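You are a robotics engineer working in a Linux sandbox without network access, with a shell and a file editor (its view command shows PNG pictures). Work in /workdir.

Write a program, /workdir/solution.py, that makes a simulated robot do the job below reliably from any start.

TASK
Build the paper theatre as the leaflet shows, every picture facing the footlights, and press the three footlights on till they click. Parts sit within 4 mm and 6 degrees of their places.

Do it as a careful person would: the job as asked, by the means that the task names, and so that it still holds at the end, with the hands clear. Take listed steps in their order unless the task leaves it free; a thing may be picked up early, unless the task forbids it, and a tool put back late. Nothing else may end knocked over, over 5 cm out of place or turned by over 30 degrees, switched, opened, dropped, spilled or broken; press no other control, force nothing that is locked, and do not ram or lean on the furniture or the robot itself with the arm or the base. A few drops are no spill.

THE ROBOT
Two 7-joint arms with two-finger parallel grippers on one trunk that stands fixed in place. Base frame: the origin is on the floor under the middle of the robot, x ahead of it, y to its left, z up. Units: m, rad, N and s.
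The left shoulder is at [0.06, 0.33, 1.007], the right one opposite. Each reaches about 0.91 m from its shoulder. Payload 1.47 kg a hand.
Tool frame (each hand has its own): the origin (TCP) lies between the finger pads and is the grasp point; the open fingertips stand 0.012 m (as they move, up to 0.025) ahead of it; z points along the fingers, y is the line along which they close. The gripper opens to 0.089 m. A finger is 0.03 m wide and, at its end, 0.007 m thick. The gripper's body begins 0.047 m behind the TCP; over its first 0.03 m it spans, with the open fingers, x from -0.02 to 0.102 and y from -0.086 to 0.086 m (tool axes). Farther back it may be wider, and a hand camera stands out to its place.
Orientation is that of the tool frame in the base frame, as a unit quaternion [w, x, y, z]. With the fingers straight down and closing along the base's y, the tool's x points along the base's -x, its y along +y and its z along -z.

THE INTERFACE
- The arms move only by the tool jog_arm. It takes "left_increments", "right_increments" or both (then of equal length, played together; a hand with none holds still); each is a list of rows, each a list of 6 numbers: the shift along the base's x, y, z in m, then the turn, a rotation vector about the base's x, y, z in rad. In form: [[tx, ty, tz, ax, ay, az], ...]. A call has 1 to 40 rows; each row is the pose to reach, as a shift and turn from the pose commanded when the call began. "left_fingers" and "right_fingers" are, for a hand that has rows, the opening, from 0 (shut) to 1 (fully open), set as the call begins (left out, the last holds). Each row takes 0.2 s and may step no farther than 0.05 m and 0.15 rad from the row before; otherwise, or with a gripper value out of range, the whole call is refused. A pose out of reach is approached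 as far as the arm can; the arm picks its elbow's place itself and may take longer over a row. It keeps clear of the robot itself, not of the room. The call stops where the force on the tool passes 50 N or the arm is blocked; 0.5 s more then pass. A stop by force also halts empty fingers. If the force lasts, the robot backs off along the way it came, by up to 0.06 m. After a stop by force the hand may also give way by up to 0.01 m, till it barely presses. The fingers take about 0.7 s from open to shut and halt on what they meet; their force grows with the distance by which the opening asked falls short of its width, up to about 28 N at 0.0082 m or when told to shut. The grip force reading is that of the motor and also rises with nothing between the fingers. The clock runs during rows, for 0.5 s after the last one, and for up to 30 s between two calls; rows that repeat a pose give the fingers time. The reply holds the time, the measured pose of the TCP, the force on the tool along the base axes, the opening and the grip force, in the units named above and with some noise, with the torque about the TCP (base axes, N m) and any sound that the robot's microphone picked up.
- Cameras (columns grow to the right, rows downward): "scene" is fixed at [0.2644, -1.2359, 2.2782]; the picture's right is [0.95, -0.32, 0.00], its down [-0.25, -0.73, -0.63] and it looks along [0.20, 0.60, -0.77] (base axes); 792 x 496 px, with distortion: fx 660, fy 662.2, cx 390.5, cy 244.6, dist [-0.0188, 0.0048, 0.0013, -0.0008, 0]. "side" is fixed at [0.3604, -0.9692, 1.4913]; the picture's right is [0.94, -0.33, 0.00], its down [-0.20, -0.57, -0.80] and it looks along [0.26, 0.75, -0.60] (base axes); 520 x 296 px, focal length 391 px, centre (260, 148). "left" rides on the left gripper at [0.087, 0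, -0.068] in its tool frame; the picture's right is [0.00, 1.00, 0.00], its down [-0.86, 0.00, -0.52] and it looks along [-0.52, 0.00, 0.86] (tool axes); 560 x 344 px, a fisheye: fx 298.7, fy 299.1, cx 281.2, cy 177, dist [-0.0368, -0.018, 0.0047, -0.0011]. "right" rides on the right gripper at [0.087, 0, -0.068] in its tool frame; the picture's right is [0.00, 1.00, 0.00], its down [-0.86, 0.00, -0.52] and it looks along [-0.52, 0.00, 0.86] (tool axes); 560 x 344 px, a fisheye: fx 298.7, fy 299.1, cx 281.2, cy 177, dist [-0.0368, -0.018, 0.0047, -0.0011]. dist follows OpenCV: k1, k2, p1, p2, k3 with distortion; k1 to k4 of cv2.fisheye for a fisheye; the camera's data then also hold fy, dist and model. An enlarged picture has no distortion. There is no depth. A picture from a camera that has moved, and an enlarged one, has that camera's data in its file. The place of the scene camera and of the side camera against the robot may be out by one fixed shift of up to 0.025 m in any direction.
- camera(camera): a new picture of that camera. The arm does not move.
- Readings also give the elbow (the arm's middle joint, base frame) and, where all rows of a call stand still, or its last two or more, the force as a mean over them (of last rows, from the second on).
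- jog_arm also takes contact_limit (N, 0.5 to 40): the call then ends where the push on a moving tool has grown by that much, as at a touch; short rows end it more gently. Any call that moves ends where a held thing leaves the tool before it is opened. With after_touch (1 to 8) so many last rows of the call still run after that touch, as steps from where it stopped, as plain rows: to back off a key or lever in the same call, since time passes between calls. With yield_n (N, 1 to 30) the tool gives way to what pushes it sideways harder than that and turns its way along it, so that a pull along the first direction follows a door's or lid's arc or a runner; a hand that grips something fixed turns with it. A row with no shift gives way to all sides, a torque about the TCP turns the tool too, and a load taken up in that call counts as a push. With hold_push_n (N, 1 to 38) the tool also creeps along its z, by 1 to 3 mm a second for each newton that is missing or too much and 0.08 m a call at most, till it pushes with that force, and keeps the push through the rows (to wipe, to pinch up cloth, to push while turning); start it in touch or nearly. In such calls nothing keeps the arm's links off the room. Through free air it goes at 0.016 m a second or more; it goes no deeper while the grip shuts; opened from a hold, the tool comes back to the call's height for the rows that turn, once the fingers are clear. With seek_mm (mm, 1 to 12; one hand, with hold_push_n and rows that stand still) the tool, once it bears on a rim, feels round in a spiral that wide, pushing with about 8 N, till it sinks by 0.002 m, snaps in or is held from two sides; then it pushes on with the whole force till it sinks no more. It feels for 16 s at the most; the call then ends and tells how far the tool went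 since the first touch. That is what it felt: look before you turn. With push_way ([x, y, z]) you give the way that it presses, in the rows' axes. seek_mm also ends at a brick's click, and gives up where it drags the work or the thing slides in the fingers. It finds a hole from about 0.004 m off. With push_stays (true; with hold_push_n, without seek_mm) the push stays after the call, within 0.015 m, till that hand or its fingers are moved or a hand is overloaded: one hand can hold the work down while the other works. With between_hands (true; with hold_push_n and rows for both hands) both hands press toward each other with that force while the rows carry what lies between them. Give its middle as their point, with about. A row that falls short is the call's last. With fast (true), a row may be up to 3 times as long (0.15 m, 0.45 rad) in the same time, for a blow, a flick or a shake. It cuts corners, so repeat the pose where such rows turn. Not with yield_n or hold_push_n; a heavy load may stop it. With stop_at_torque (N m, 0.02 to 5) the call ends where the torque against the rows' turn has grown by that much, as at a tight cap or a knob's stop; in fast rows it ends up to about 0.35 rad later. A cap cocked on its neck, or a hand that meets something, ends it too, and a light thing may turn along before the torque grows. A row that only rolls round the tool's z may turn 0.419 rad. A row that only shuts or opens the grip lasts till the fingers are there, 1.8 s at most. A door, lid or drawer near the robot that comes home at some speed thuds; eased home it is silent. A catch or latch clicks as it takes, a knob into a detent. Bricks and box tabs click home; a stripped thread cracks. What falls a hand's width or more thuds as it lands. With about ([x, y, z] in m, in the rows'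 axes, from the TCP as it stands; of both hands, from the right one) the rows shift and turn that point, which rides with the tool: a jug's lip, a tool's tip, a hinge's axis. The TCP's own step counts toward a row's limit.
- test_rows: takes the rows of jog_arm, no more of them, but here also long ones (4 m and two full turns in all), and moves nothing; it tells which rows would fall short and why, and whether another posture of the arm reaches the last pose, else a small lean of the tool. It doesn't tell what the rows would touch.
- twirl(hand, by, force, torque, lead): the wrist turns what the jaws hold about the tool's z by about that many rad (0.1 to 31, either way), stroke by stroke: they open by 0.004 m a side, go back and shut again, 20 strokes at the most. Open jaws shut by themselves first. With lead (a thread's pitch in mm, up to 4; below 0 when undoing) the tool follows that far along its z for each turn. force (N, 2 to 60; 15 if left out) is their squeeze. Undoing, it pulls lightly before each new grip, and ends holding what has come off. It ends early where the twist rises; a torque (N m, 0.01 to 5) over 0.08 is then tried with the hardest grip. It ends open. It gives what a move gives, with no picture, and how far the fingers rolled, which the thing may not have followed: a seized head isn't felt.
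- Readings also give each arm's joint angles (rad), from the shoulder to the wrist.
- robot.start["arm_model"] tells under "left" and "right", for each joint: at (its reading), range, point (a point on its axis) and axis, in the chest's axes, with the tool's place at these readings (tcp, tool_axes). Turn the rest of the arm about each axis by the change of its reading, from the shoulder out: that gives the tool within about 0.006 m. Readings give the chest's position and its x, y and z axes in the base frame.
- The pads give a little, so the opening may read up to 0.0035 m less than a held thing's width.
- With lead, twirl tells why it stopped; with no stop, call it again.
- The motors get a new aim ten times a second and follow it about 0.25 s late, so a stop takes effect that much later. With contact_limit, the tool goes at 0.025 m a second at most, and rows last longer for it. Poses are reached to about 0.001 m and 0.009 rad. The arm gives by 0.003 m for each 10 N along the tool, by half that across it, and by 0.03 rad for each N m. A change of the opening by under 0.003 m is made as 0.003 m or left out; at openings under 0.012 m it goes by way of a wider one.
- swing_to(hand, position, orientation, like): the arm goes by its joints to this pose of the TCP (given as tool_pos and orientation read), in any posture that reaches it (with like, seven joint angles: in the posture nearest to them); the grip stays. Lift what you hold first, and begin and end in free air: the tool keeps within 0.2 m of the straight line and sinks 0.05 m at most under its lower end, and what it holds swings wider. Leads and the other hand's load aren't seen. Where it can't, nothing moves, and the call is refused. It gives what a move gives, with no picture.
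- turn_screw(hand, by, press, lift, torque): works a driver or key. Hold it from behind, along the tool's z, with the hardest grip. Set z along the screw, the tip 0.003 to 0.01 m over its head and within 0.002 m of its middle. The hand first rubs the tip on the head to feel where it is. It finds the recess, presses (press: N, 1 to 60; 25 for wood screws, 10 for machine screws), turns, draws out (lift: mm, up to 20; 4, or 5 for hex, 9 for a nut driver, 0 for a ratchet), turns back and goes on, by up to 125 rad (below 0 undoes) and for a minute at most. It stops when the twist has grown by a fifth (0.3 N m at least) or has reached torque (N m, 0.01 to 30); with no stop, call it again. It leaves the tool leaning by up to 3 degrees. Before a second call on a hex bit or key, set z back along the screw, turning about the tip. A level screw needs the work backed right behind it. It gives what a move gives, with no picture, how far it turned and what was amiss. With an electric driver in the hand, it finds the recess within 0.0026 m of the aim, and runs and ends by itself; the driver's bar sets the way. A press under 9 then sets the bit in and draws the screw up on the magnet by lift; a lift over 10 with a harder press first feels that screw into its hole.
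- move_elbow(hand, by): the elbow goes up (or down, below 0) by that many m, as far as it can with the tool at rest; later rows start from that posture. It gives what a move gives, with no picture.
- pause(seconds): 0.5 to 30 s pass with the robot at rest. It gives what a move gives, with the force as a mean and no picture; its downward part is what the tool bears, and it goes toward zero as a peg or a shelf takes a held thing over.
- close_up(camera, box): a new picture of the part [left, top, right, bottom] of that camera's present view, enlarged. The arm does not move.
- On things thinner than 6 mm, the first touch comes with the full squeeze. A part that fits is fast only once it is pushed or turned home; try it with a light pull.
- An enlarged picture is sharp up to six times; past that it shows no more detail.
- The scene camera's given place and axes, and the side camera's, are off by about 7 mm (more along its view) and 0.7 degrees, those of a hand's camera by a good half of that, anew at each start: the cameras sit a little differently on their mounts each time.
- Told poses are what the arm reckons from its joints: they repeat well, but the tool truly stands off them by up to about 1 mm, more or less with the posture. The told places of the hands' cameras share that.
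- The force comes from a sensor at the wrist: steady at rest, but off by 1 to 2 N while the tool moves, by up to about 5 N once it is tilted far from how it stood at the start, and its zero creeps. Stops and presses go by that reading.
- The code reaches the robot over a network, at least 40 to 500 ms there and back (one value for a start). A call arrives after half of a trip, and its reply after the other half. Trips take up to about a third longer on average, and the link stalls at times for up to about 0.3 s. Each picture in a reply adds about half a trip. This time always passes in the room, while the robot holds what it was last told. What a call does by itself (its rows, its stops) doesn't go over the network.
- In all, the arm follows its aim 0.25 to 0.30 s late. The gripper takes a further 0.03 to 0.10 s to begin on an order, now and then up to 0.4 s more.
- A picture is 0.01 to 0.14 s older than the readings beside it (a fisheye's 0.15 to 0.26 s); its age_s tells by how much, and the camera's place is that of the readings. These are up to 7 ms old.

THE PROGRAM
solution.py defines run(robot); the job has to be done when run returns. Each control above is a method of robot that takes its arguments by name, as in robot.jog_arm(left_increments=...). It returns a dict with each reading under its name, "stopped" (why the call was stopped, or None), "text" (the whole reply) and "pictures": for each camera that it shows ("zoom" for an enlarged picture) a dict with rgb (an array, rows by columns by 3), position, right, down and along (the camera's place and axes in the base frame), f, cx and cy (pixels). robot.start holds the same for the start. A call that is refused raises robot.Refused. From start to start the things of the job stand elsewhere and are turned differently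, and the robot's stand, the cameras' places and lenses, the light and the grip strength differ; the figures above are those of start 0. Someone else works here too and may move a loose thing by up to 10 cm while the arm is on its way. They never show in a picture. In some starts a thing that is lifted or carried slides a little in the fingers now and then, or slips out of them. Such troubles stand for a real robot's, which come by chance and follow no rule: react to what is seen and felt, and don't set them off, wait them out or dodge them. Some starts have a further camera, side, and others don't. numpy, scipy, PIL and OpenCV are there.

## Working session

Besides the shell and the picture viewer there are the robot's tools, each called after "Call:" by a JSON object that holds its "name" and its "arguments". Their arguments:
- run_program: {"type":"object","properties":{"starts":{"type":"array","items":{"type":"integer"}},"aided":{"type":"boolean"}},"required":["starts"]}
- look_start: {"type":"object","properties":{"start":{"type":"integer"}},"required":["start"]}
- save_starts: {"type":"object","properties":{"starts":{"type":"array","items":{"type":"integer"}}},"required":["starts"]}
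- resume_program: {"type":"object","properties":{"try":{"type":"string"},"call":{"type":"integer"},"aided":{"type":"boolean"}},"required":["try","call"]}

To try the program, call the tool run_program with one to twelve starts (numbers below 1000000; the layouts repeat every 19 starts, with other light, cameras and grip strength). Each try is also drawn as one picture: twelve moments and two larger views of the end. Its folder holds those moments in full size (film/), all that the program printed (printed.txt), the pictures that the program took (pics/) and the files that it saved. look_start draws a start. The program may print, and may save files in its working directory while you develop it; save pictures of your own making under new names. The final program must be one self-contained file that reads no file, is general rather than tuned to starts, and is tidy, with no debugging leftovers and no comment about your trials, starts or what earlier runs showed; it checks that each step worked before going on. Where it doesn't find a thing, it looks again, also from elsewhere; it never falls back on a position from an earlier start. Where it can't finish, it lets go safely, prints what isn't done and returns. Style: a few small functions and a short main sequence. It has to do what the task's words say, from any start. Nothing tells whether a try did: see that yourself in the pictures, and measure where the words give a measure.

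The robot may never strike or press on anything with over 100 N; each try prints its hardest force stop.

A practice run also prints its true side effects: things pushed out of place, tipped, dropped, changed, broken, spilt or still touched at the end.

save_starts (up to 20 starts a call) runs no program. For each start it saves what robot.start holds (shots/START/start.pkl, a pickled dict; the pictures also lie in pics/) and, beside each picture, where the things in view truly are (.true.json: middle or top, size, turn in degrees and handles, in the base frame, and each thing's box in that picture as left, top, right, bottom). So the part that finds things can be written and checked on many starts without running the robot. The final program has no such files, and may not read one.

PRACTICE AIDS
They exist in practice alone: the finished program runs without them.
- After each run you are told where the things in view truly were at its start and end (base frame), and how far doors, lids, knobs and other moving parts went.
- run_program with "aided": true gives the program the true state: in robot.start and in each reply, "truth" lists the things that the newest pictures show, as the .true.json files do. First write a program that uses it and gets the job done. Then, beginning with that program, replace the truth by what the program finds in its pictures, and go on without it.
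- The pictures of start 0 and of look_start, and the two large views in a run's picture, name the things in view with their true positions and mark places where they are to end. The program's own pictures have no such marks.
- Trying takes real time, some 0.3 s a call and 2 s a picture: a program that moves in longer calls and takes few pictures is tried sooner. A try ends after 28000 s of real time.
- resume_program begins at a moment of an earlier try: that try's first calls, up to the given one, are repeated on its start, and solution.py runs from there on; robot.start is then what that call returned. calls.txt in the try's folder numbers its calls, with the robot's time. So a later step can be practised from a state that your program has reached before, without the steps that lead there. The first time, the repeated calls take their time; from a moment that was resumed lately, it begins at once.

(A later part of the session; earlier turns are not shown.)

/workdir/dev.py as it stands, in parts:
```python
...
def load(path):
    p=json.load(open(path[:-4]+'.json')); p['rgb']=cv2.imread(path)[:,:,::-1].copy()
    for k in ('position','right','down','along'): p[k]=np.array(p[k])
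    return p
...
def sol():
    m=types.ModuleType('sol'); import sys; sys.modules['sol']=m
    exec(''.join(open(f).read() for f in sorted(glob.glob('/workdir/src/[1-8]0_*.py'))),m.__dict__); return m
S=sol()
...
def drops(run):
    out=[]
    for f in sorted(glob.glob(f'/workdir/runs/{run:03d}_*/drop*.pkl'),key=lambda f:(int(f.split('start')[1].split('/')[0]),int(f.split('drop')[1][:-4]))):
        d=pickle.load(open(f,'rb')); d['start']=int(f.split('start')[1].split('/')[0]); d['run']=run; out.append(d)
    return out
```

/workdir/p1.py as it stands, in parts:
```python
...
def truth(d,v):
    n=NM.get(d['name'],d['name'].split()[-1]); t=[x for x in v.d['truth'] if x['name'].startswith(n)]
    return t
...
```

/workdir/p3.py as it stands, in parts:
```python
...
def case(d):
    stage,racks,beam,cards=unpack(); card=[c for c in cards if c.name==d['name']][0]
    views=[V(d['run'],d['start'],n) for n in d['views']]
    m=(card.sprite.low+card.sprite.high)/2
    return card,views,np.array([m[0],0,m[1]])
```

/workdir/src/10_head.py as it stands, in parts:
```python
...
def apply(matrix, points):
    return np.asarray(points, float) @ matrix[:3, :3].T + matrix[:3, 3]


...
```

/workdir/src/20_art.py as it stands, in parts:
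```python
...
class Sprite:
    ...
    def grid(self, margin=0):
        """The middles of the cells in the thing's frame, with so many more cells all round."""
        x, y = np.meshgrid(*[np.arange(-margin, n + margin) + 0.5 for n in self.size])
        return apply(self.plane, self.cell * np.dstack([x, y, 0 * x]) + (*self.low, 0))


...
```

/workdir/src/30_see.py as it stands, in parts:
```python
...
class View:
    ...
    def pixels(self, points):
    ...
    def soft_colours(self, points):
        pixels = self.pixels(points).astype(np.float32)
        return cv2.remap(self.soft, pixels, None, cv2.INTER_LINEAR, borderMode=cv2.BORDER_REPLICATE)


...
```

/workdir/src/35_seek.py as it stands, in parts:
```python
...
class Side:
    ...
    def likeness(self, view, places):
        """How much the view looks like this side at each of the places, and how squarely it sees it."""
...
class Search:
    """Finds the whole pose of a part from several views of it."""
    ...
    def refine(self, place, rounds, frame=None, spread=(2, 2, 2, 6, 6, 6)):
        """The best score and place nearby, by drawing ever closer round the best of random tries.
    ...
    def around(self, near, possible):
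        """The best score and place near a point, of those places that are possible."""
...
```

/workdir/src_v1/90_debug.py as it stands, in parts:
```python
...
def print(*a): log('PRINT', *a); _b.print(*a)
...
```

```bash
cd /workdir && cat src/50_job.py
```

```text
# ----------------------------------------------------------------------------------------- the job

TABLE_MIDDLE = np.array([650.0, -100.0, 770.0])  # where the search for the stage begins
LOOKOUTS = [(25, 30), (90, 10), (50, 45), (140, 20)]  # heading and slant of the views of a search
CLEAR = 160  # height over the stage at which things pass over all that stands
SWEEP = 55  # how far the line between the hands may swing from left-right as they turn the stage
ARM_GIVE = 10  # by how much a hand lags when it drags a board


class Job:
    def __init__(self, robot):
        self.robot = robot
        self.clear, self.leans = CLEAR, []
        self.hands = {name: Hand(robot, name) for name in ("right", "left")}
        self.stage, self.racks, self.beam, self.cards = unpack()

    def other(self, hand):
        return self.hands["left" if hand.name == "right" else "right"]

    def high(self, place, extra=0):
        return at_height(place, self.stage.place[2, 3] + self.clear + extra)

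    # finding things

    def guesses(self, hand, board, near, turns):
        """Rough places of a board, each seen from elsewhere."""
        for heading, slant in LOOKOUTS:
            hand.aim(near, 420, heading, slant, gap=89)
            yield match(hand.look(), board.sprite, [pose(*near, rz=turn) for turn in turns], 220)[1]

    def calibrate(self, hand):
        """Find the stage, and by it the true pose of the hand's camera."""
        stage = self.stage
        near = TABLE_MIDDLE if stage.place is None else stage.place[:3, 3]
        for guess in self.guesses(hand, stage, near, range(0, 360, 6)):
            sightings = []
            for heading, slant in ((10, 55), (90, 25), (160, 10), (90, -15)):
                hand.aim(guess[:3, 3], 350, heading, slant)
                hand.rest()
                view = hand.look(apply(guess, stage.corners * 1.1))
                places = [guess @ pose(z=z, rz=turn) for z in range(-24, 25, 8) for turn in (-3, 0, 3)]
                score, place = match(view, stage.sprite, places, 60)
                place = fit(view, stage, place, range(6)) if score > 0.45 else None
                if place is None or sightings and apart(place, sightings[0][1])[0] > 25:
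                    break
                sightings.append((view, place))
            else:
                hand.mount, stage.place = solve_mount(sightings, stage)
                return
        raise Trouble("the stage was not found")

    def find(self, hand, board, near):
        turns = range(0, 360, 6) if board is self.stage else range(-132, -47, 6)
        for guess in self.guesses(hand, board, near, turns):
            hand.aim(guess[:3, 3], 350, 90, 0)
            view = hand.look(apply(guess, board.corners * 1.2))
            _, place = match(view, board.sprite, [guess @ pose(rz=turn) for turn in range(-8, 9, 2)], 50)
            place = fit(view, board, place)
            if place is not None:
                board.place = place
                return
        raise Trouble(f"the {board.name} was not found")

    def still_there(self, hand, board):
        """Refine a board's place from where the hand is. If it has been moved, seek it anew."""
        place = fit(hand.look(apply(board.place, board.edges()[:, :3])), board, board.place)
        if place is None:
            self.find(hand, board, board.place[:3, 3])
            return False
        board.place = place
        return True

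    def sort_cards(self, hand):
        """See which card stands in which slot of the hand's rack."""
        rack = self.racks[hand.name]
        cards = [card for card in self.cards if card.hand == hand.name and type(card) is Card]
        hand.aim(apply(rack.place, (0, 0, 30)), 350, 35, 48, gap=89)
        view = hand.look(apply(rack.place, box((-110, 110), (-95, 95), (0, 130))))
        scores = [[match(view, card.sprite, [rack.place @ pose(*slot)], 4, card.sprite.grid()[..., 2] > 4)[0]
                   for slot in rack.slots] for card in cards]
        for i, j in zip(*linear_sum_assignment(scores, maximize=True)):
            cards[i].source = rack.slots[j]
            log(cards[i].name, rack.slots[j], round(scores[i][j], 2), np.round(sorted(scores[i])[-2:], 2))

    # making room

    def drag(self, hand, spot, shift):
        """Press the shut fingers on a spot of a board and draw it along."""
        grip = from_above(hand.name)
        hand.move([self.high(spot), spot @ pose(z=8)], grip, gap=0)
        hand.move([spot @ pose(z=-6)], grip, contact_limit=4)
        touch = hand.tool @ inv(grip)
        end = pose(*shift + ARM_GIVE * unit(shift)) @ touch
        hand.move([touch] * 5 + [end], grip, step=8, hold_push_n=26)
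        hand.move([self.high(hand.tool @ inv(grip), 20)], grip)

    def lane(self):
        """The y of the two racks' inner edges, left and right."""
        return [apply(self.racks[name].place, (125 * side, -50, 0))[1]
                for name, side in (("left", 1), ("right", -1))]

    def draw_racks(self):
        """Draw each rack near enough for its hand, and aside if the stage has no room to turn."""
        left, right = self.lane()
        aside = max(0, norm(self.stage.size) + 10 - (left - right)) / 2
        if abs(yaw(self.stage.place) + 90) < 25:
            aside = 0
        for name, hand in self.hands.items():
            rack = self.racks[name]
            tools = [rack.place @ pose(*card.source, card.depth + 2, rx=1) @ card.grip
                     for card in self.cards if card.hand == name and type(card) is Card]
            nearer = np.clip(1.2 * max(map(hand.excess, tools)) + 3, 0, 38)
            if nearer > 3 or aside > 1:
                self.drag(hand, rack.place @ pose(27, -58), (-nearer, aside * hand.side, 0))
                self.find(hand, rack, rack.place[:3, 3])
                hand.park()

    def swivel(self, turn):
        """Turn the stage about its middle, as far as one stroke goes: the two hands push on
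        opposite sides, near opposite corners."""
        start, sense = self.stage.place, np.sign(turn)
        width, depth = self.stage.size / 2
        faces = [pose(rz=90 * k) @ pose(*spot, -7) for k, spot in
                 enumerate([(width, 55 * sense), (depth, 85 * sense)] * 2)]
        offsets = [(start @ face - start)[:2, 3] for face in faces]
        rooms = [(SWEEP + sense * np.degrees(np.arctan2(x, y))) % 360 for x, y in offsets]
        room, k = max((room, k) for k, room in enumerate(rooms) if room < 2 * SWEEP + 5)
        angles = np.linspace(-14, min(abs(turn), room), 36) * sense
        paths = {}
        for name, face in (("left", faces[k]), ("right", faces[k - 2])):
            sides = [start @ pose(rz=angle) @ face for angle in angles]
            paths[self.hands[name]] = [pose(*apply(side, (np.abs(side[:2, 0]) @ (15, 8.5), 0, 0)))
                                       for side in sides]
        grip, rows = from_above("left"), {}
        for hand, path in paths.items():
            hand.move([self.high(path[0]), path[0] @ pose(z=25)], grip, gap=0)
            hand.move([path[0]], grip, contact_limit=5)
            rows |= hand.rows([hand.within_reach(place, grip) for place in path + path[-2:-5:-1]])
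        if not any(hand.reply["stopped"] for hand in paths):
            reply = self.robot.jog_arm(**rows)
            log('SWIVEL', angles[-1], reply['text'].replace('\n', ' | ')[:900])
            for hand in paths:
                hand.read(reply)
        for hand in paths:
            hand.move([self.high(hand.tool, 25)], pose())
            hand.park()

    def face_stage(self):
        """Bring the stage between the racks' front halves, its footlight side to the robot."""
        hand, stage = self.hands["right"], self.stage
        goal = pose(self.front, np.mean(self.lane()), stage.place[2, 3], rz=-90)
        for _ in range(9):
            distance, angle = apart(stage.place, goal)
            if distance > 12:
                shift = (goal - stage.place)[:3, 3]
                self.drag(hand, pose(*stage.place[:3, 3] + 40 * unit(shift), rz=-90), shift)
            elif angle > 3:
                self.swivel(yaw(inv(stage.place) @ goal))
            else:
                return
            self.find(hand, stage, goal[:3, 3])
            log('STAGE', r6(stage.place), 'goal', r6(goal)[:2])
        raise Trouble("the stage could not be turned to face the robot")

    def set_up(self):
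        for hand in self.hands.values():
            hand.park()
        for name, hand in self.hands.items():
            self.calibrate(hand)
            self.find(hand, self.racks[name], self.stage.place[:3, 3] + (0, 280 * hand.side, -10.5))
            self.sort_cards(hand)
            hand.park()
        self.front = min(rack.place[0, 3] for rack in self.racks.values()) - 84
        self.draw_racks()
        self.face_stage()
        self.hands["right"].park()

    # cards

    def watch(self, hand):
        """Put the hand's camera before the stage, out of the other arm's way."""
        x, y, z = self.stage.place[:3, 3]
        hand.aim((x + 70, y + hand.side * max(120, 0.35 * abs(hand.shoulder[1] - y)), z), 412, 5, 58, gap=0)

    def front_view(self, watcher, top):
        """The watcher's view of the stage up to that height, set right by the stage's edges; None
        if the stage is not where it was."""
        stage = self.stage
        view = watcher.look(apply(stage.place, [*stage.corners, (-110, -36, top), (110, -36, top)]))
        seen = fit(view, stage, stage.place, (0, 1, 2, 5))
        if seen is None or max(apart(seen, stage.place, corner)[0] for corner in stage.corners) > 10:
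            return None
        view.camera = stage.place @ inv(seen) @ view.camera
        return view

    def grasp(self, part, place, room=19):
        """Shut the fingers on a part at this place. Gives the tool's pose in the part's frame."""
        hand = self.hands[part.hand]
        hand.fingers(part.width + room)
        hand.move([place @ pose(z=part.height - part.tip + 16)], part.grip)
        hand.move([place], part.grip, contact_limit=6)
        hand.fingers(0)
        log('GRIP', part.name, r6(inv(place) @ hand.tool @ inv(part.grip)), round(hand.excess(place @ part.grip)))
        if not hand.holds(part.width):
            raise Trouble('missed')
        return inv(place) @ hand.tool

    def pick(self, card):
        hand, holder = self.hands[card.hand], self.racks[card.hand]
        if card.name == "beam":
            self.beam.place, card.source = holder.place @ pose(0, 35, 20), (0, 0, -20)
            holder = self.beam
        self.watch(self.other(hand))
        for _ in range(3):
            hand.move([self.high(holder.place @ pose(*card.source), -card.tip)], card.grip, gap=60)
            if self.still_there(hand, holder):
                break
        source = holder.place @ pose(*card.source)
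        grip = self.grasp(card, source)
        hand.move([source @ pose(z=card.depth + 4)], grip, step=6)
        hand.move([self.high(source, card.depth)], card.grip)
        if not hand.holds(card.width):
            raise Trouble('lost at pick')

    def put(self, card):
        hand, stage = self.hands[card.hand], self.stage
        watcher = self.other(hand)
        seat = pose(*card.slot) @ card.tilt
        hover = seat @ pose(0, -6, card.depth + 14)
        top = hover[2, 3] + card.height + 12
        grip = card.grip
        hand.move([self.high(stage.place @ hover, card.depth)], grip)
        for _ in range(3):
            hand.move([stage.place @ hover], grip)
            hand.rest()
            if not hand.holds(card.width):
                raise Trouble('lost on the way')
            place = fit(hand.look(apply(stage.place, stage.edges()[:, :3])), stage, stage.place)
            log('OWN', card.name, r6(place))
            if place is not None and apart(place, stage.place)[0] < 5:
                stage.place = place
            view = self.front_view(watcher, top)
            if view is None:
                raise Trouble('stage moved')
            local = apply(inv(grip), card.sprite.grid())
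            mask = (np.abs(local[..., 0]) > 22) | (local[..., 2] > FINGERTIP + 6)
            score, seen = locate(view, card.sprite, hand.tool @ inv(grip), 11, 12, mask)
            log('HELD', card.name, round(score, 2), r6(card.grip @ inv(hand.tool) @ seen))
            if score > 0.45:
                grip = inv(seen) @ hand.tool
            if hand.insert(stage.place @ seat @ self.sway(card) @ pose(z=card.drop), grip, card.depth - card.drop):
                break
        else:
            raise Trouble('not in')
        hand.settle(stage.place @ seat, grip)
        hand.fingers(card.width + 6)
        if card.drop > 9:
            tip = stage.place @ pose(*card.slot) @ pose(8, 3, 61, rx=15)
            hand.move([tip], from_above(hand.name), step=3)
            hand.move([tip @ pose(z=30)], from_above(hand.name))
        place = hand.tool @ inv(grip)
        hand.move([place @ pose(z=card.height - card.tip + 14)], grip, step=12)
        self.clear = max(CLEAR, seat[2, 3] + card.height + 17)
        aside = stage.place @ pose(-170 * hand.side, 0)
        hand.move([self.high(place @ pose(y=-6), -card.tip), self.high(aside, -card.tip)], grip)
        upright = stage.place @ pose(*card.slot)
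        view = self.front_view(watcher, top)
        if view is None:
            raise Trouble('stage moved')
        mask = card.sprite.grid()[..., 2] > 1
        score, seen = locate(view, card.sprite, upright, 16, 8, mask)
        log('SEATED', card.name, round(score, 2), r6(inv(upright) @ seen))
        if "pillar" in card.name:
            _, seen = match(view, card.sprite, [upright @ pose(rx=k / 4) for k in range(-12, 13)], 3, mask)
            self.leans.append(six(inv(upright) @ seen)[3])
            log('LEAN', self.leans)
        stage.holes.pop(card.slot, None)

    def sway(self, card):
        """How far the seat of the beam or of the crest is off, since the pillars may lean."""
        if card.name == "beam":
            left, right = (-2.3 * lean * (abs(lean) > 1.2) for lean in self.leans)
            return pose(y=(left + right) / 2, rz=np.degrees((right - left) / 188))
        if card.name == "crest":
            top = self.stage.place @ pose(*card.slot)
            seen = fit(self.hands[card.hand].look(apply(top, self.beam.corners)), self.beam, top)
            if seen is not None:
                return inv(top) @ seen
        return pose()

    # footlights

    def see_light(self, light, place, span):
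        hand = self.hands[light.hand]
        view = hand.look(apply(place, box((-span - 12, span + 12), (-span - 12, span + 12), (0, 20))))
        return match(view, light.sprite, [place], span)

    def mount_light(self, light):
        hand, stage = self.hands[light.hand], self.stage
        source = self.racks[hand.name].place @ pose(*light.source)
        if light.slot[0] < 0:
            for each in self.hands.values():
                each.park()
            hand.move([self.high(source)], light.grip)
        hand.move([source @ pose(z=45)], light.grip, gap=60)
        score, source = self.see_light(light, source, 20)
        if score < 0.6:
            raise Trouble('no footlight')
        grip = self.grasp(light, source)
        corner = stage.place @ pose((inv(stage.place) @ source)[0, 3], -70, 14)
        hand.move([source @ pose(z=25), corner, stage.place @ pose(*light.slot, 14)], grip)
        hand.rest()
        place = fit(hand.look(apply(stage.place, stage.corners)), stage, stage.place)
        if place is None:
            raise Trouble('stage moved')
        stage.place = place
        seat = stage.place @ pose(*light.slot)
        score, seen = self.see_light(light, hand.tool @ inv(grip), 7)
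        log('HELD', light.name, round(score, 2), r6(grip @ inv(hand.tool) @ seen))
        if score < 0.6:
            raise Trouble('footlight tilted')
        grip = inv(seen) @ hand.tool
        hand.move([seat @ pose(z=9), seat @ pose(z=-9), seat], grip, step=2.5, contact_limit=28)
        if "snap" not in hand.reply["text"]:
            raise Trouble('no click')
        hand.fingers(light.width + 8)
        hand.move([seat @ pose(0, -2, 26)], grip, step=10)
        score, seen = self.see_light(light, seat, 7)
        log('SEATED', light.name, round(score, 2), r6(inv(seat) @ seen))
        hand.move([corner @ pose(z=12)], grip)

    def install(self, card):
        if type(card) is Footlight:
            return self.mount_light(card)
        self.pick(card)
        self.put(card)

    def finish(self):
        hand, stage = self.hands["right"], self.stage
        hand.move([self.high(hand.tool, 40)], pose())
        hand.park()
        top = stage.place @ pose(0, -36, 143)
        hand.aim(top[:3, 3], 250, 90, 0, gap=89)
        hand.rest()
        view = hand.look(apply(top, self.beam.corners * (1.05, 8, 1)))
        stage.place = fit(view, stage, stage.place)
        top = stage.place @ pose(0, -36, 143)
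        log('PORTAL', r6(inv(top) @ fit(view, self.beam, top)))
        hand.park()


def build(job):
    while job.cards:
        job.install(job.cards[0])
        del job.cards[0]
    job.finish()


def run(robot):
    job = Job(robot)
    job.set_up()
    build(job)
```

```bash
cd /workdir && cat p3.py; cat ed.py; cat tab.py; ls runs | tail -30
```

```text
from dev import *
from sol import *
from p1 import truth,draw
def case(d):
    stage,racks,beam,cards=unpack(); card=[c for c in cards if c.name==d['name']][0]
    views=[V(d['run'],d['start'],n) for n in d['views']]
    m=(card.sprite.low+card.sprite.high)/2
    return card,views,np.array([m[0],0,m[1]])
def sub(f,*pairs):
    import glob
    f=glob.glob('/workdir/src/%s*'%f)[0]; s=open(f).read()
    for a,b in zip(pairs[::2],pairs[1::2]):
        assert a in s,a
        s=s.replace(a,b)
    open(f,'w').write(s)
def between(f,a,b,new):
    import glob
    f=glob.glob('/workdir/src/%s*'%f)[0]; s=open(f).read(); i=s.index(a); j=s.index(b,i) if b else len(s)
    open(f,'w').write(s[:i]+new+s[j:])
import sys,glob,re
# only what is unusual; -a shows all
A='-a' in sys.argv; args=[a for a in sys.argv[1:] if a!='-a']
for d in sorted(glob.glob('/workdir/runs/%03d_*'%int(args[0]))):
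    s=d.split('start')[-1]
    if len(args)>1 and s not in args[1:]: continue
    print('\n--- %s (L%d)'%(s,int(s)%19),end=''); part='setup'; shown=None; ins=0
    def out(t):
        global shown
        if shown!=part: print('\n  %s:'%part,end=''); shown=part
        print(' '+t,end='')
    for l in open(d+'/log.txt'):
        k=l.split(' ')[0]; m=re.search(r'\[.*\]',l); x=eval(m[0]) if m and k in('OWN','HELD','IN','SEATED','GRIP','PORTAL') else None
        if k=='=====': part=l[6:-1]; ins=0
        elif k=='OWN' and not x: out('own None')
        elif k in('HELD','SEATED'):
            sc=float(l.split(' [')[0].split()[-1]); lim=3 if k=='HELD' else 1.6
            if A or sc<0.56 or max(map(abs,x[:3]))>lim or abs(x[4])>lim: out('%s %.2f %.1f,%.1f,%.1f r%.1f'%(k[0],sc,*x[:3],x[4]))
        elif k=='GRIP' and max(map(abs,x[:3]))>2: out('GRIP %.1f,%.1f,%.1f'%tuple(x[:3]))
        elif k=='IN':
            ins+=1
            if A or ins>2 or ins==2 and x[2]>2: out('IN %.1f,%.1f,%.1f'%tuple(x[:3]))
        elif k=='PORTAL': out('PORTAL %.1f,%.1f r%.1f'%(x[0],x[1],x[5]) if x else 'PORTAL None')
        elif k=='LEAN' and (A or max(abs(float(a)) for a in re.findall(r'-?\d+\.\d+(?:e-\d+)?',l))>1.1): out('LEAN '+' '.join('%.2f'%float(a) for a in re.findall(r'-?\d+\.\d+(?:e-\d+)?',l)))
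        elif k in('PRINT','NOTE'): out('! '+l[len(k)+1:-1][:150])
        elif k=='real': out(l.strip())
        elif 'match' in l and 'find' in l and 'guesses' in l and part!='setup': out('FIND')
        elif 'TEXT' in l and re.search('left the tool|passed its|thud|other arm|crack',l): out('<'+l.strip()[5:110]+'>')
print()
024_start23
024_start24
024_start25
024_start29
024_start32
025_start23
026_start23
027_start23
028_start14
029_start19
029_start20
029_start22
029_start23
029_start24
029_start26
029_start27
029_start28
029_start30
029_start32
030_start24
031_start24
032_start0
032_start11
032_start13
032_start15
032_start16
032_start4
032_start7
032_start8
033_start14
```

```bash
cd /workdir && sed -i 's/\[1-8\]0_\*/[1-8][0-9]_*/g' mk.sh dev.py && cat mk.sh | head -5 && grep -n "def truth" -A25 p1.py && grep -n "def draw" -A14 p1.py; tail -40 p2.py; ls v/r*.pkl | wc -l
```

```text
#!/bin/bash
# mk.sh [job file] : development build; "mk.sh final" leaves out the hooks
cd /workdir
if [ "$1" = final ]; then cat src/[1-8][0-9]_*.py > solution.py
else cat src/[1-8][0-9]_*.py $1 src/90_debug.py > solution.py; fi
68:def truth(d,v):
69-    n=NM.get(d['name'],d['name'].split()[-1]); t=[x for x in v.d['truth'] if x['name'].startswith(n)]
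70-    return t
71-def setup(d,sigma=2.0):
72-    stage,racks,beam,cards=unpack(); card=[c for c in cards if c.name==d['name']][0]
73-    views=[V(d['run'],d['start'],n) for n in d['views']]
74-    for v in views: v.soft=soft(v.rgb,sigma)
75-    m=(card.sprite.low+card.sprite.high)/2
76-    return card,views,np.array([m[0],0,m[1]]),max(card.sprite.high-card.sprite.low)
77-def draw(v,card,p,size=200,span=90):
78-    im=v.picture['rgb'].copy(); m=(card.sprite.low+card.sprite.high)/2
79-    y=card.width/2*np.sign(apply(inv(p),v.camera[:3,3])[1])
80-    c=v.pixels(apply(p,(m[0],0,m[1]))); k=size/(2*span*1.6)
81-    im=cv2.warpAffine(im,np.array([[k,0,size/2-k*c[0]],[0,k,size/2-k*c[1]]]),(size,size))
82-    for _,q in card.shapes()[:2]:
83-        px=(v.pixels(apply(p,np.c_[q[:,0],0*q[:,0]+y,q[:,1]]))-c)*k+size/2
84-        cv2.polylines(im,[(px*16).astype(np.int32)],True,(0,255,255),1,cv2.LINE_AA,4)
85-    return im
86-def one(i):
87-    cv2.setNumThreads(1)
88-    d=drops(32)[i]; card,views,mid,size=setup(d); sd=sides(card,2 if size>80 else 1.5,2.0); t=time.time()
89-    c=d['c'].copy(); c[2]=772
90-    C=[(j,cands(views[j],sd,c,mid,min(size,130))) for j in (0,2)]
91-    pickle.dump(C,open(f'v/c{i}.pkl','wb')); print(i,d['name'],len(C[0][1]),round(time.time()-t),flush=True)
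92-if __name__=='__main__':
93-    for i in map(int,sys.argv[1:]): one(i)
77:def draw(v,card,p,size=200,span=90):
78-    im=v.picture['rgb'].copy(); m=(card.sprite.low+card.sprite.high)/2
79-    y=card.width/2*np.sign(apply(inv(p),v.camera[:3,3])[1])
80-    c=v.pixels(apply(p,(m[0],0,m[1]))); k=size/(2*span*1.6)
81-    im=cv2.warpAffine(im,np.array([[k,0,size/2-k*c[0]],[0,k,size/2-k*c[1]]]),(size,size))
82-    for _,q in card.shapes()[:2]:
83-        px=(v.pixels(apply(p,np.c_[q[:,0],0*q[:,0]+y,q[:,1]]))-c)*k+size/2
84-        cv2.polylines(im,[(px*16).astype(np.int32)],True,(0,255,255),1,cv2.LINE_AA,4)
85-    return im
86-def one(i):
87-    cv2.setNumThreads(1)
88-    d=drops(32)[i]; card,views,mid,size=setup(d); sd=sides(card,2 if size>80 else 1.5,2.0); t=time.time()
89-    c=d['c'].copy(); c[2]=772
90-    C=[(j,cands(views[j],sd,c,mid,min(size,130))) for j in (0,2)]
91-    pickle.dump(C,open(f'v/c{i}.pkl','wb')); print(i,d['name'],len(C[0][1]),round(time.time()-t),flush=True)
from p1 import *
def lift(v,c,g,p):
    o=v.camera[:3,3]; return turned(p,o,Rotation.align_vectors([g-o],[c-o])[0].as_rotvec(degrees=True))
def two(i):
    cv2.setNumThreads(1)
    d=drops(32)[i]; card,views,mid,size=setup(d); sd=sides(card,3 if size>80 else 2,2.0); t=time.time()
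    c=d['c'].copy(); c[2]=772
    res=[]
    for j,C in pickle.load(open(f'v/c{i}.pkl','rb')):
      for k in (0,1):
        kept=[]
        for sc,kk,g,*P in sorted(C,key=lambda x:-x[0]):
            if kk==k and sum(norm(g-h)<20 for h in kept)<2 and len(kept)<8:
                kept.append(g); v=views[j]; ray=unit(g-v.camera[:3,3])
                for p in P:
                    p=lift(v,c,g,p); z=apply(p,mid)[2]
                    Q=np.array([pose(*ray*(h-z)/ray[2])@p for h in np.arange(740,850,2.)])
                    p=Q[scores(views,sd,Q,mid).argmax()]
                    res.append((*refine(views,sd,p,mid,[2,2,2,8,4,8],3,25),j,k,sc))
    res.sort(key=lambda x:-x[0])
    res=[(*refine(views,sd,r[1],mid,[2,2,2,6,4,6],10),*r[2:]) for r in res[:8]]
    res.sort(key=lambda x:-x[0])
    pickle.dump(res,open(f'v/r{i}.pkl','wb'))
    T=[x for v in views for x in truth(d,v) if 'tilt' in x or x['foot_top_z'][0]>0.7575] if d['name']!='beam' else []
    err=lambda p:min([norm(apply(p,mid)-np.array(x['centre'])*1000) for x in T]+[99])
    good=[r for r in res if err(r[1])<5]; bad=[r for r in res if err(r[1])>=5]
    f=lambda r:'%.2f v%d k%d c%.2f e%.1f'%(r[0][0],*r[0][2:],err(r[0][1])) if r else '-'
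    print(i,d['name'],'OK ' if err(res[0][1])<5 else 'BAD',f(good),'|',f(bad),'tilt',round(np.degrees(np.arccos(res[0][1][2,2]))),[x.get('tilt') for x in T][:1],round(time.time()-t),flush=True)
if __name__=='__main__':
    for i in map(int,sys.argv[1:]): two(i)
48
```

```bash
cd /workdir && sed -n '/^def run(robot):/,/development hooks/p' runs/032_start0/solution.py | head -120; cat ik.py
```

```text
def run(robot):
    job = Job(robot)
    job.set_up()
    build(job)
import random
def survey(job, card, c):
    hand=job.hands[card.hand]; rack=job.racks[card.hand]
    log('NOTE drop at',np.round(c),'rack',np.round(apply(inv(rack.place),c)),'stage',np.round(apply(inv(job.stage.place),c))); c[2]=780
    hand.move([job.high(hand.tool,70)],pose())
    job.other(hand).park(); hand.park()
    pts=apply(pose(*c),box((-130,130),(-140,140),(0,)))
    vs=[]
    for h,s in ((20,50),(90,35),(90,0),(90,-25)):
        try: hand.aim(c,350,h,s,gap=89)
        except Trouble as t: log('NOTE aim',h,s,t)
        hand.rest(); vs.append(hand.look(pts))
    hand.park()
    log('NOTE views',[v.id for v in vs],_calls[0])
    _pk.dump(dict(name=card.name,c=c,views=[v.id for v in vs],call=_calls[0],stage=job.stage.place,racks={k:r.place for k,r in job.racks.items()},todo={p.name:getattr(p,'source',None) for p in job.cards},lost=list(LOST)),open(f'drop{_calls[0]}.pkl','wb'))
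LOST=[]
def build(job):
    rng=random.Random(int(job.stage.place[0,3]*1000))
    k=rng.randrange(3); i=0
    while job.cards:
        card=job.cards[0]; hand=job.hands[card.hand]; i+=1
        if type(card) is Footlight: break
        try:
            if i%3==k or card.name in('beam','crest') and any('pillar' in n or n=='beam' for n in LOST):
                log('=====',card.name,_calls[0])
                job.pick(card)
                a=hand.tool@inv(card.grip); lane=(card.slot[1]-50)/2
                w=at_height(job.stage.place@pose(-135*hand.side,lane),a[2,3]); b=at_height(job.stage.place@pose(card.slot[0],lane),a[2,3])
                l1,l2=apart(a,w)[0],apart(w,b)[0]; d=rng.uniform(10,l1+l2)
                p=[blend(a,w,d/l1)] if d<l1 else [w,blend(w,b,(d-l1)/l2)]
                p[-1]=p[-1]@pose(rx=rng.uniform(-3,3),ry=rng.uniform(-10,10))
                hand.move(p,card.grip); hand.fingers(40)
                survey(job,card,p[-1][:3,3].copy()); LOST.append(card.name)
            else: job.install(card)
        except Trouble as t:
            log('NOTE trouble',t)
            if hand.gap>1:
                hand.move([job.high(hand.tool,150),job.high(job.racks[hand.name].place@pose(-230*hand.side,-30),14)@card.grip],pose()); hand.fingers(40); LOST.append(card.name)
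        del job.cards[0]


# ---- development hooks
def run(robot):
    t = _t.time()
    try: _run(_Spy(robot))
    except Exception: log(_tb.format_exc()); print(_tb.format_exc().split('\n')[-2])
    log('real', round(_t.time() - t), 'cpu', round(_t.process_time()))
from dev import *
from sol import *
ST=pickle.load(open('/workdir/shots/14/start.pkl','rb'))
def fk(name,q,allp=False):
    m=ST['arm_model'][name]; T=np.eye(4); P=[]
    for a,p,ax,v in zip(m['at'],m['point'],m['axis'],q):
        p=np.array(p)*1000; P.append(apply(T,p)+(0,0,1007))
        T=T@pose(*p,*np.degrees(v-a)*np.array(ax))@pose(*-p)
    t=np.eye(4); t[:3,3]=np.array(m['tcp'])*1000; t[:3,:3]=Rotation.from_matrix(np.array(m['tool_axes']).T).as_matrix()
    out=pose(z=1007)@T@t
    return (out,P) if allp else out
def ik(name,tool,q0=(0,-0.6,0,2.3,0,1.4,-1)):
    r=np.array(ST['arm_model'][name]['range']); q0=np.array(q0,float)
    s=least_squares(lambda q:np.r_[six(inv(tool)@fk(name,q))*(1,1,1,4,4,4),0.3*(q-q0)],q0,bounds=r.T)
    return s.x,norm(s.fun[:6])
```

```bash
cd /workdir && export OMP_NUM_THREADS=1 && python3 - <<'E'
from p3 import *
import time
D=drops(32)
for i in (0,4,6,8,9,11,13,15,18,30,31,32,35,36,39,43,45,46):
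    d=D[i]; card,views,mid=case(d); t=time.time()
    res=pickle.load(open(f'v/r{i}.pkl','rb'))
    s=Search(card,views)
    sc,p=s.refine(res[0][1],14)
    T=[x for v in views for x in truth(d,v) if 'tilt' in x or x['foot_top_z'][0]>0.7575]
    e=min([apply(p,mid)-np.array(x['centre'])*1000 for x in T],key=norm) if T else np.zeros(3)
    offs=[]
    for v in views:
        for k,side in enumerate(s.sides):
            l,w=side.likeness(v,p[None])
            if w[0]>0.25:
                m=v.soft_colours(apply(p,side.grid[side.mask])[None])[0].mean(0)
                offs.append((k,*np.round((m-side.mean)[:3],2)))
    print(i,d['name'],'%.2f'%sc,np.round(e,1),'tilt',round(np.degrees(np.arccos(p[2,2]))),[x.get('tilt') for x in T][:1],np.round(np.mean(offs,0),2) if offs else None,round(time.time()-t,1))
E
```

```text
0 cottage 0.62 [ 0.4 -0.8  0.2] tilt 99 [99] [ 1.    0.   -0.04  0.03] 0.3
4 right pillar 0.68 [ 1.  -0.9  0.7] tilt 85 [86] [ 1.    0.01 -0.04  0.05] 0.4
6 crest 0.64 [-0.4 -0.5 -0.4] tilt 90 [90] [ 0.   -0.04 -0.09  0.35] 0.2
8 right pine 0.53 [-0.2 -0.1  0.3] tilt 82 [45] [ 1.    0.02 -0.04  0.03] 0.3
9 left oak 0.56 [0.1 0.2 0.5] tilt 100 [100] [ 1.    0.01 -0.05  0.04] 0.4
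11 left pillar 0.71 [-1.3  0.2  1.5] tilt 90 [90] [ 1.    0.02 -0.03  0.02] 0.4
13 crest 0.66 [-1.4  1.2  1.4] tilt 89 [90] [ 1.   -0.02 -0.05  0.06] 0.3
15 right pine 0.55 [-0.1  0.7  1. ] tilt 82 [0] [ 1.   -0.   -0.05 -0.09] 0.3
18 left pine 0.61 [-0.3 -0.3 -2. ] tilt 21 [21] [ 0.    0.12 -0.06 -0.18] 0.3
30 left pine 0.68 [1.9 0.4 0.7] tilt 90 [90] [ 1.    0.06 -0.01  0.03] 0.4
31 right oak 0.39 [ 2.  0. -1.] tilt 71 [72] [ 0.    0.03 -0.12 -0.59] 0.3
32 left fern 0.67 [-0.1  0.5  0.8] tilt 91 [90] [ 0.    0.12 -0.08  0.29] 0.2
35 crest 0.41 [1.2 0.2 0.1] tilt 24 [24] [ 0.    0.02 -0.08 -0.45] 0.2
36 cottage 0.73 [ 1.1  0.5 -0.9] tilt 92 [90] [ 0.   -0.02  0.05  0.37] 0.3
39 toadstool 0.62 [ 1.1 -0.1 -1.4] tilt 92 [90] [0.   0.03 0.01 0.4 ] 0.2
43 right pine 0.57 [ 0.6 -0.1  0.2] tilt 86 [0] [ 1.    0.03 -0.03  0.13] 0.3
45 right fern 0.56 [ 1.3 -0.4  0.5] tilt 89 [0] [ 1.   -0.   -0.04  0.  ] 0.2
46 left pillar 0.69 [-0.4 -0.4 -0.6] tilt 85 [85] [ 1.    0.03 -0.04  0.09] 0.4
```

```bash
cd /workdir && export OMP_NUM_THREADS=1 && cat > p4.py <<'E'
from p3 import *
import time,sys
cv2.setNumThreads(1)
D=drops(32)
for i in map(int,sys.argv[1:]):
    d=D[i]; card,views,mid=case(d); t=time.time()
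    c=d['c'].copy(); c[2]=772
    s=Search(card,views)
    sc,p=s.around(c,lambda p:apply(p,card.points)[:,2].min()>735)
    pickle.dump((sc,p),open(f'v/s{i}.pkl','wb'))
    T=[x for v in views for x in truth(d,v) if 'tilt' in x or x.get('foot_top_z',[1])[0]>0.7575]
    e=min([apply(p,mid)-np.array(x['centre'])*1000 for x in T],key=norm) if T else np.zeros(3)
    print(i,d['name'],'%.2f'%sc,np.round(e).astype(int) if T else 'unseen','tilt',round(np.degrees(np.arccos(p[2,2]))),len(T),round(time.time()-t),flush=True)
E
python3 p4.py $(seq 0 2 47) > v/o1.txt 2>&1 & python3 p4.py $(seq 1 2 47) > v/o2.txt 2>&1; wait; cat v/o1.txt v/o2.txt | sort -n | paste - - 
```

```text
0 cottage 0.62 [ 0 -1  0] tilt 99 4 9	1 deer 0.36 [ -32 -199  -11] tilt 90 4 9
2 fox 0.39 [  1 -94  16] tilt 54 4 5	3 toadstool 0.49 [-17 -41 -18] tilt 88 4 4
4 right pillar 0.68 [ 1 -1  1] tilt 86 4 14	5 beam 0.59 unseen tilt 94 0 29
6 crest 0.65 [ 0 -1  0] tilt 91 4 7	7 backdrop 0.18 [-103 -106  -20] tilt 89 4 44
8 right pine 0.53 [0 0 0] tilt 82 8 12	9 left oak 0.56 [0 0 0] tilt 100 4 11
10 right fern 0.51 [0 0 0] tilt 64 8 6	11 left pillar 0.71 [-1  0  2] tilt 90 4 14
12 beam 0.56 unseen tilt 94 0 28	13 crest 0.66 [-1  1  2] tilt 89 4 7
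14 backdrop 0.16 [ 212 -154  839] tilt 90 4 45	15 right pine 0.40 [0 1 8] tilt 88 8 12
16 left oak 0.42 [ 0 -1 -2] tilt 95 4 12	17 right fern 0.43 [19 33  6] tilt 102 8 6
18 left pine 0.61 [ 0  0 -2] tilt 21 8 11	19 right oak 0.35 [10  2 -9] tilt 90 4 12
20 left fern 0.41 [-52 -90 -21] tilt 69 8 5	21 hare 0.45 [-82 -89 784] tilt 84 4 5
22 beam 0.60 unseen tilt 101 0 32	23 crest 0.37 [ -53 -134   13] tilt 110 4 7
24 left pine 0.47 [ 0  1 -1] tilt 100 8 12	25 right oak 0.33 [233 -36 772] tilt 82 4 11
26 left fern 0.60 [  3 -91 -20] tilt 89 8 5	27 hare 0.51 [ 86 144  -6] tilt 85 4 5
28 beam 0.50 unseen tilt 90 0 32	29 crest 0.36 [ -16 -226    6] tilt 91 4 7
30 left pine 0.67 [2 0 0] tilt 90 8 11	31 right oak 0.25 [-50 -90  -2] tilt 93 4 11
32 left fern 0.67 [0 0 1] tilt 92 8 5	33 hare 0.50 [ -57 -140   16] tilt 90 4 5
34 beam 0.14 unseen tilt 104 0 29	35 crest 0.38 [ 27 -52 -24] tilt 100 4 7
36 cottage 0.73 [ 1  1 -1] tilt 91 4 8	37 deer 0.38 [   6 -134  -11] tilt 90 4 8
38 fox 0.40 [  34 -102   -1] tilt 91 4 6	39 toadstool 0.62 [ 1  0 -1] tilt 92 4 5
40 right pillar 0.40 [385  43 756] tilt 91 4 16	41 beam 0.58 unseen tilt 4 0 30
42 backdrop 0.69 [ 0 -1 -1] tilt 51 4 44	43 right pine 0.57 [1 0 0] tilt 86 8 11
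44 left oak 0.43 [ 2 -1 -1] tilt 78 4 11	45 right fern 0.56 [1 0 1] tilt 89 8 5
46 left pillar 0.69 [ 0 -1 -1] tilt 84 4 14	47 beam 0.62 unseen tilt 115 0 30
```

```bash
cd /workdir && export OMP_NUM_THREADS=1 && python3 - <<'E'
from p3 import *
D=drops(32); out=[]
for i,d in enumerate(D):
    if d['name']=='beam': continue
    card,views,mid=case(d)
    sc,p=pickle.load(open(f'v/s{i}.pkl','rb'))
    T=[x for v in views for x in truth(d,v)]
    x=min(T,key=lambda x:norm(np.array(x['centre'])[:2]*1000-d['c'][:2])-1000*(x.get('tilt',0)>5))
    c=np.array(x['centre'])*1000
    if norm(apply(p,mid)-c)<5: continue
    inside=[bool(((v.pixels(c)>0)&(v.pixels(c)<v.rgb.shape[1::-1])).all()) for v in views]
    print(i,d['start'],d['call'],d['name'],'off',np.round(c-d['c'])[:2],'z',round(c[2]),'tilt',x.get('tilt'),sum(inside),'stage',np.round(apply(inv(d['stage']),c)))
E
```

```text
1 0 224 deer off [-1. 57.] z 782 tilt 89 4 stage [-299.   37.   13.]
2 0 292 fox off [ -0. -22.] z 770 tilt 59 4 stage [-140.    2.    1.]
3 0 359 toadstool off [ -1. -37.] z 786 tilt 93 4 stage [ 62. -43.  17.]
7 4 103 backdrop off [66.  9.] z 788 tilt 110 4 stage [-136.   76.   17.]
14 7 111 backdrop off [-262.   59.] z 1 tilt 90 3 stage [-210. -225. -768.]
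15 7 180 right pine off [-60. -52.] z 774 tilt 81 4 stage [257.   0.   5.]
17 7 318 right fern off [ -3. -67.] z 774 tilt 152 4 stage [132. -30.   5.]
19 8 203 right oak off [ -2. -81.] z 794 tilt 89 4 stage [ 20. -18.  24.]
20 8 270 left fern off [1. 1.] z 784 tilt 0 4 stage [-187.  -10.   14.]
21 8 386 hare off [72. 21.] z 1 tilt 90 4 stage [ -45.   28. -769.]
23 8 469 crest off [0. 7.] z 781 tilt 0 4 stage [-242.   -6.   11.]
25 11 192 right oak off [-207.  -65.] z 1 tilt 90 3 stage [ -23. -224. -769.]
26 11 263 left fern off [ 1. 34.] z 781 tilt 82 4 stage [-365.   55.   11.]
27 11 330 hare off [ -3. -69.] z 769 tilt 158 4 stage [-128.  -32.   -1.]
29 11 426 crest off [  0. 100.] z 761 tilt 146 4 stage [-190.  -43.   -9.]
31 13 216 right oak off [-2. 63.] z 773 tilt 72 4 stage [-192.  -17.    3.]
33 13 368 hare off [-4. 65.] z 756 tilt 95 4 stage [-253.  -30.  -14.]
35 13 500 crest off [  4. -16.] z 794 tilt 24 4 stage [-33. -40.  24.]
37 15 200 deer off [ 1. 60.] z 782 tilt 89 4 stage [-231.   -4.   11.]
38 15 267 fox off [ 0. 12.] z 771 tilt 34 4 stage [-139.  -30.    0.]
40 15 402 right pillar off [-311. -104.] z 1 tilt 90 3 stage [ 262. -292. -770.]
```

```bash
cd /workdir && cat e28.py; grep -E "gap" runs/033_start14/log.txt | sed -E 's/ at \[.*F / F /; s/ q \[.*//' | head -40; grep -rh -i "test_rows\|would fall short\|would be reached" runs/*/printed.txt runs/*/log.txt | cut -c1-300 | sort | uniq -c | sort -rn | head -5
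```

```text
FROM=14
def run(robot):
    job=restore(robot,'018_start14/ck357')
    hand=job.hands['left']
    rack,stage=job.racks['left'],job.stage
    card=job.cards[0]
    job.pick(card)
    hand.move([rack.place@pose(-35,-55,16,rx=-25)],card.grip)
    hand.fingers(70)
    hand.move([job.high(hand.tool,30)],pose())
    c=apply(rack.place,(-35,-50,0))
    hand.aim(c,260,90,0,gap=89); hand.rest()
    v=hand.look(apply(pose(*c),box((-70,70),(-70,70),(0,))))
    s,p=match(v,card.sprite,[pose(*c+(0,0,1.5),rz=a)@pose(rx=-90) for a in range(-120,-60)],40)
    if s<0.35: return
    flat=p@pose(rx=90)@pose(z=-1.5)
    g=pose(0,-16.5,0,rz=-90)@from_above('right')
    hand.move([job.high(flat),flat@pose(z=12)],g,gap=32)
    hand.move([flat@pose(z=-4)],g,step=1,contact_limit=4)
    z=(inv(flat)@hand.tool@inv(g))[2,3]; log('TOUCH',z)
    flat=flat@pose(z=z+0.6)
    hand.move([flat],g)
    log('CALLS',_calls[0],r6(p),r6(flat))
    for d in DS:
        hand.fingers(24-d); hand.rest()
        log('SQUEEZE',d,hand.gap,hand.reply['left_gripper_force'])
        hand.move([flat@pose(z=12)],g,step=4)
        match(hand.look(apply(flat,box((-40,40),(-40,40),(0,)))),card.sprite,[pose(z=h)@p for h in (0,6,12)],5)
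        hand.move([flat],g,step=4)
        hand.fingers(32)
    hand.move([flat@pose(z=60)],g)
DS=(1,2)
  #358 t690.0 r aim/watch/pick n17 F [1.1, 0.4, 0.1] gap 0.0 22.5
  #359 t694.2 l pick n17 F [1.5, -0.4, -0.5] gap 60.1 0.0
  #361 t696.2 l fingers/grasp/pick n2 F [1.4, -0.3, -0.6] gap 22.1 0.2
  #362 t698.0 l grasp/pick n5 F [1.6, -0.5, -0.6] gap 22.1 0.2
  #363 t700.2 l grasp/pick n2 F [1.6, -0.3, -0.4] gap 22.1 0.0
  #364 t701.8 l fingers/grasp/pick n2 F [2.6, -0.4, -0.5] gap 3.3 25.1
  #365 t703.6 l pick n5 F [1.6, -0.5, -0.6] gap 3.3 24.9
  #366 t705.4 l pick n5 F [1.3, -0.4, -0.8] gap 3.3 25.1
  #367 t708.0 l  n9 F [2.2, 0.5, -1.1] gap 2.6 25.5
  #368 t709.8 l fingers n2 F [1.9, 0.5, -1.1] gap 69.6 0.0
  #369 t711.6 l  n5 F [1.8, 0.1, -1.2] gap 69.6 0.2
  #370 t713.4 l aim n5 F [1.3, -0.4, -0.6] gap 88.8 0.1
  #373 t721.9 l  n22 F [0.4, 0.2, -0.3] gap 31.7 0.1
  #374 t725.8 l  n17 F [0.7, 0.4, 0.3] gap 31.7 0.2
  #375 t727.0 l  n2 F [0.8, 0.2, -0.2] gap 31.7 0.0
  #376 t728.4 l fingers n2 F [0.5, 0.1, -0.3] gap 24.1 10.7
  #378 t731.4 l  n5 F [0.5, 0.0, -0.2] gap 24.1 11.0
  #380 t733.6 l  n5 F [1.2, 0.5, 0.9] gap 24.1 11.1
  #381 t735.0 l fingers n2 F [1.0, 0.1, -0.4] gap 32.3 0.0
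  #382 t736.6 l fingers n2 F [0.7, 0.1, -0.1] gap 24.1 15.4
  #384 t739.6 l  n5 F [0.9, -0.1, -0.5] gap 24.1 14.7
  #386 t741.9 l  n5 F [0.2, 0.3, 1.8] gap 24.1 15.3
  #387 t743.3 l fingers n2 F [0.5, 0.1, 0.0] gap 32.0 0.1
  #388 t744.7 l  n3 F [0.5, 0.4, -0.2] gap 32.0 0.1
```

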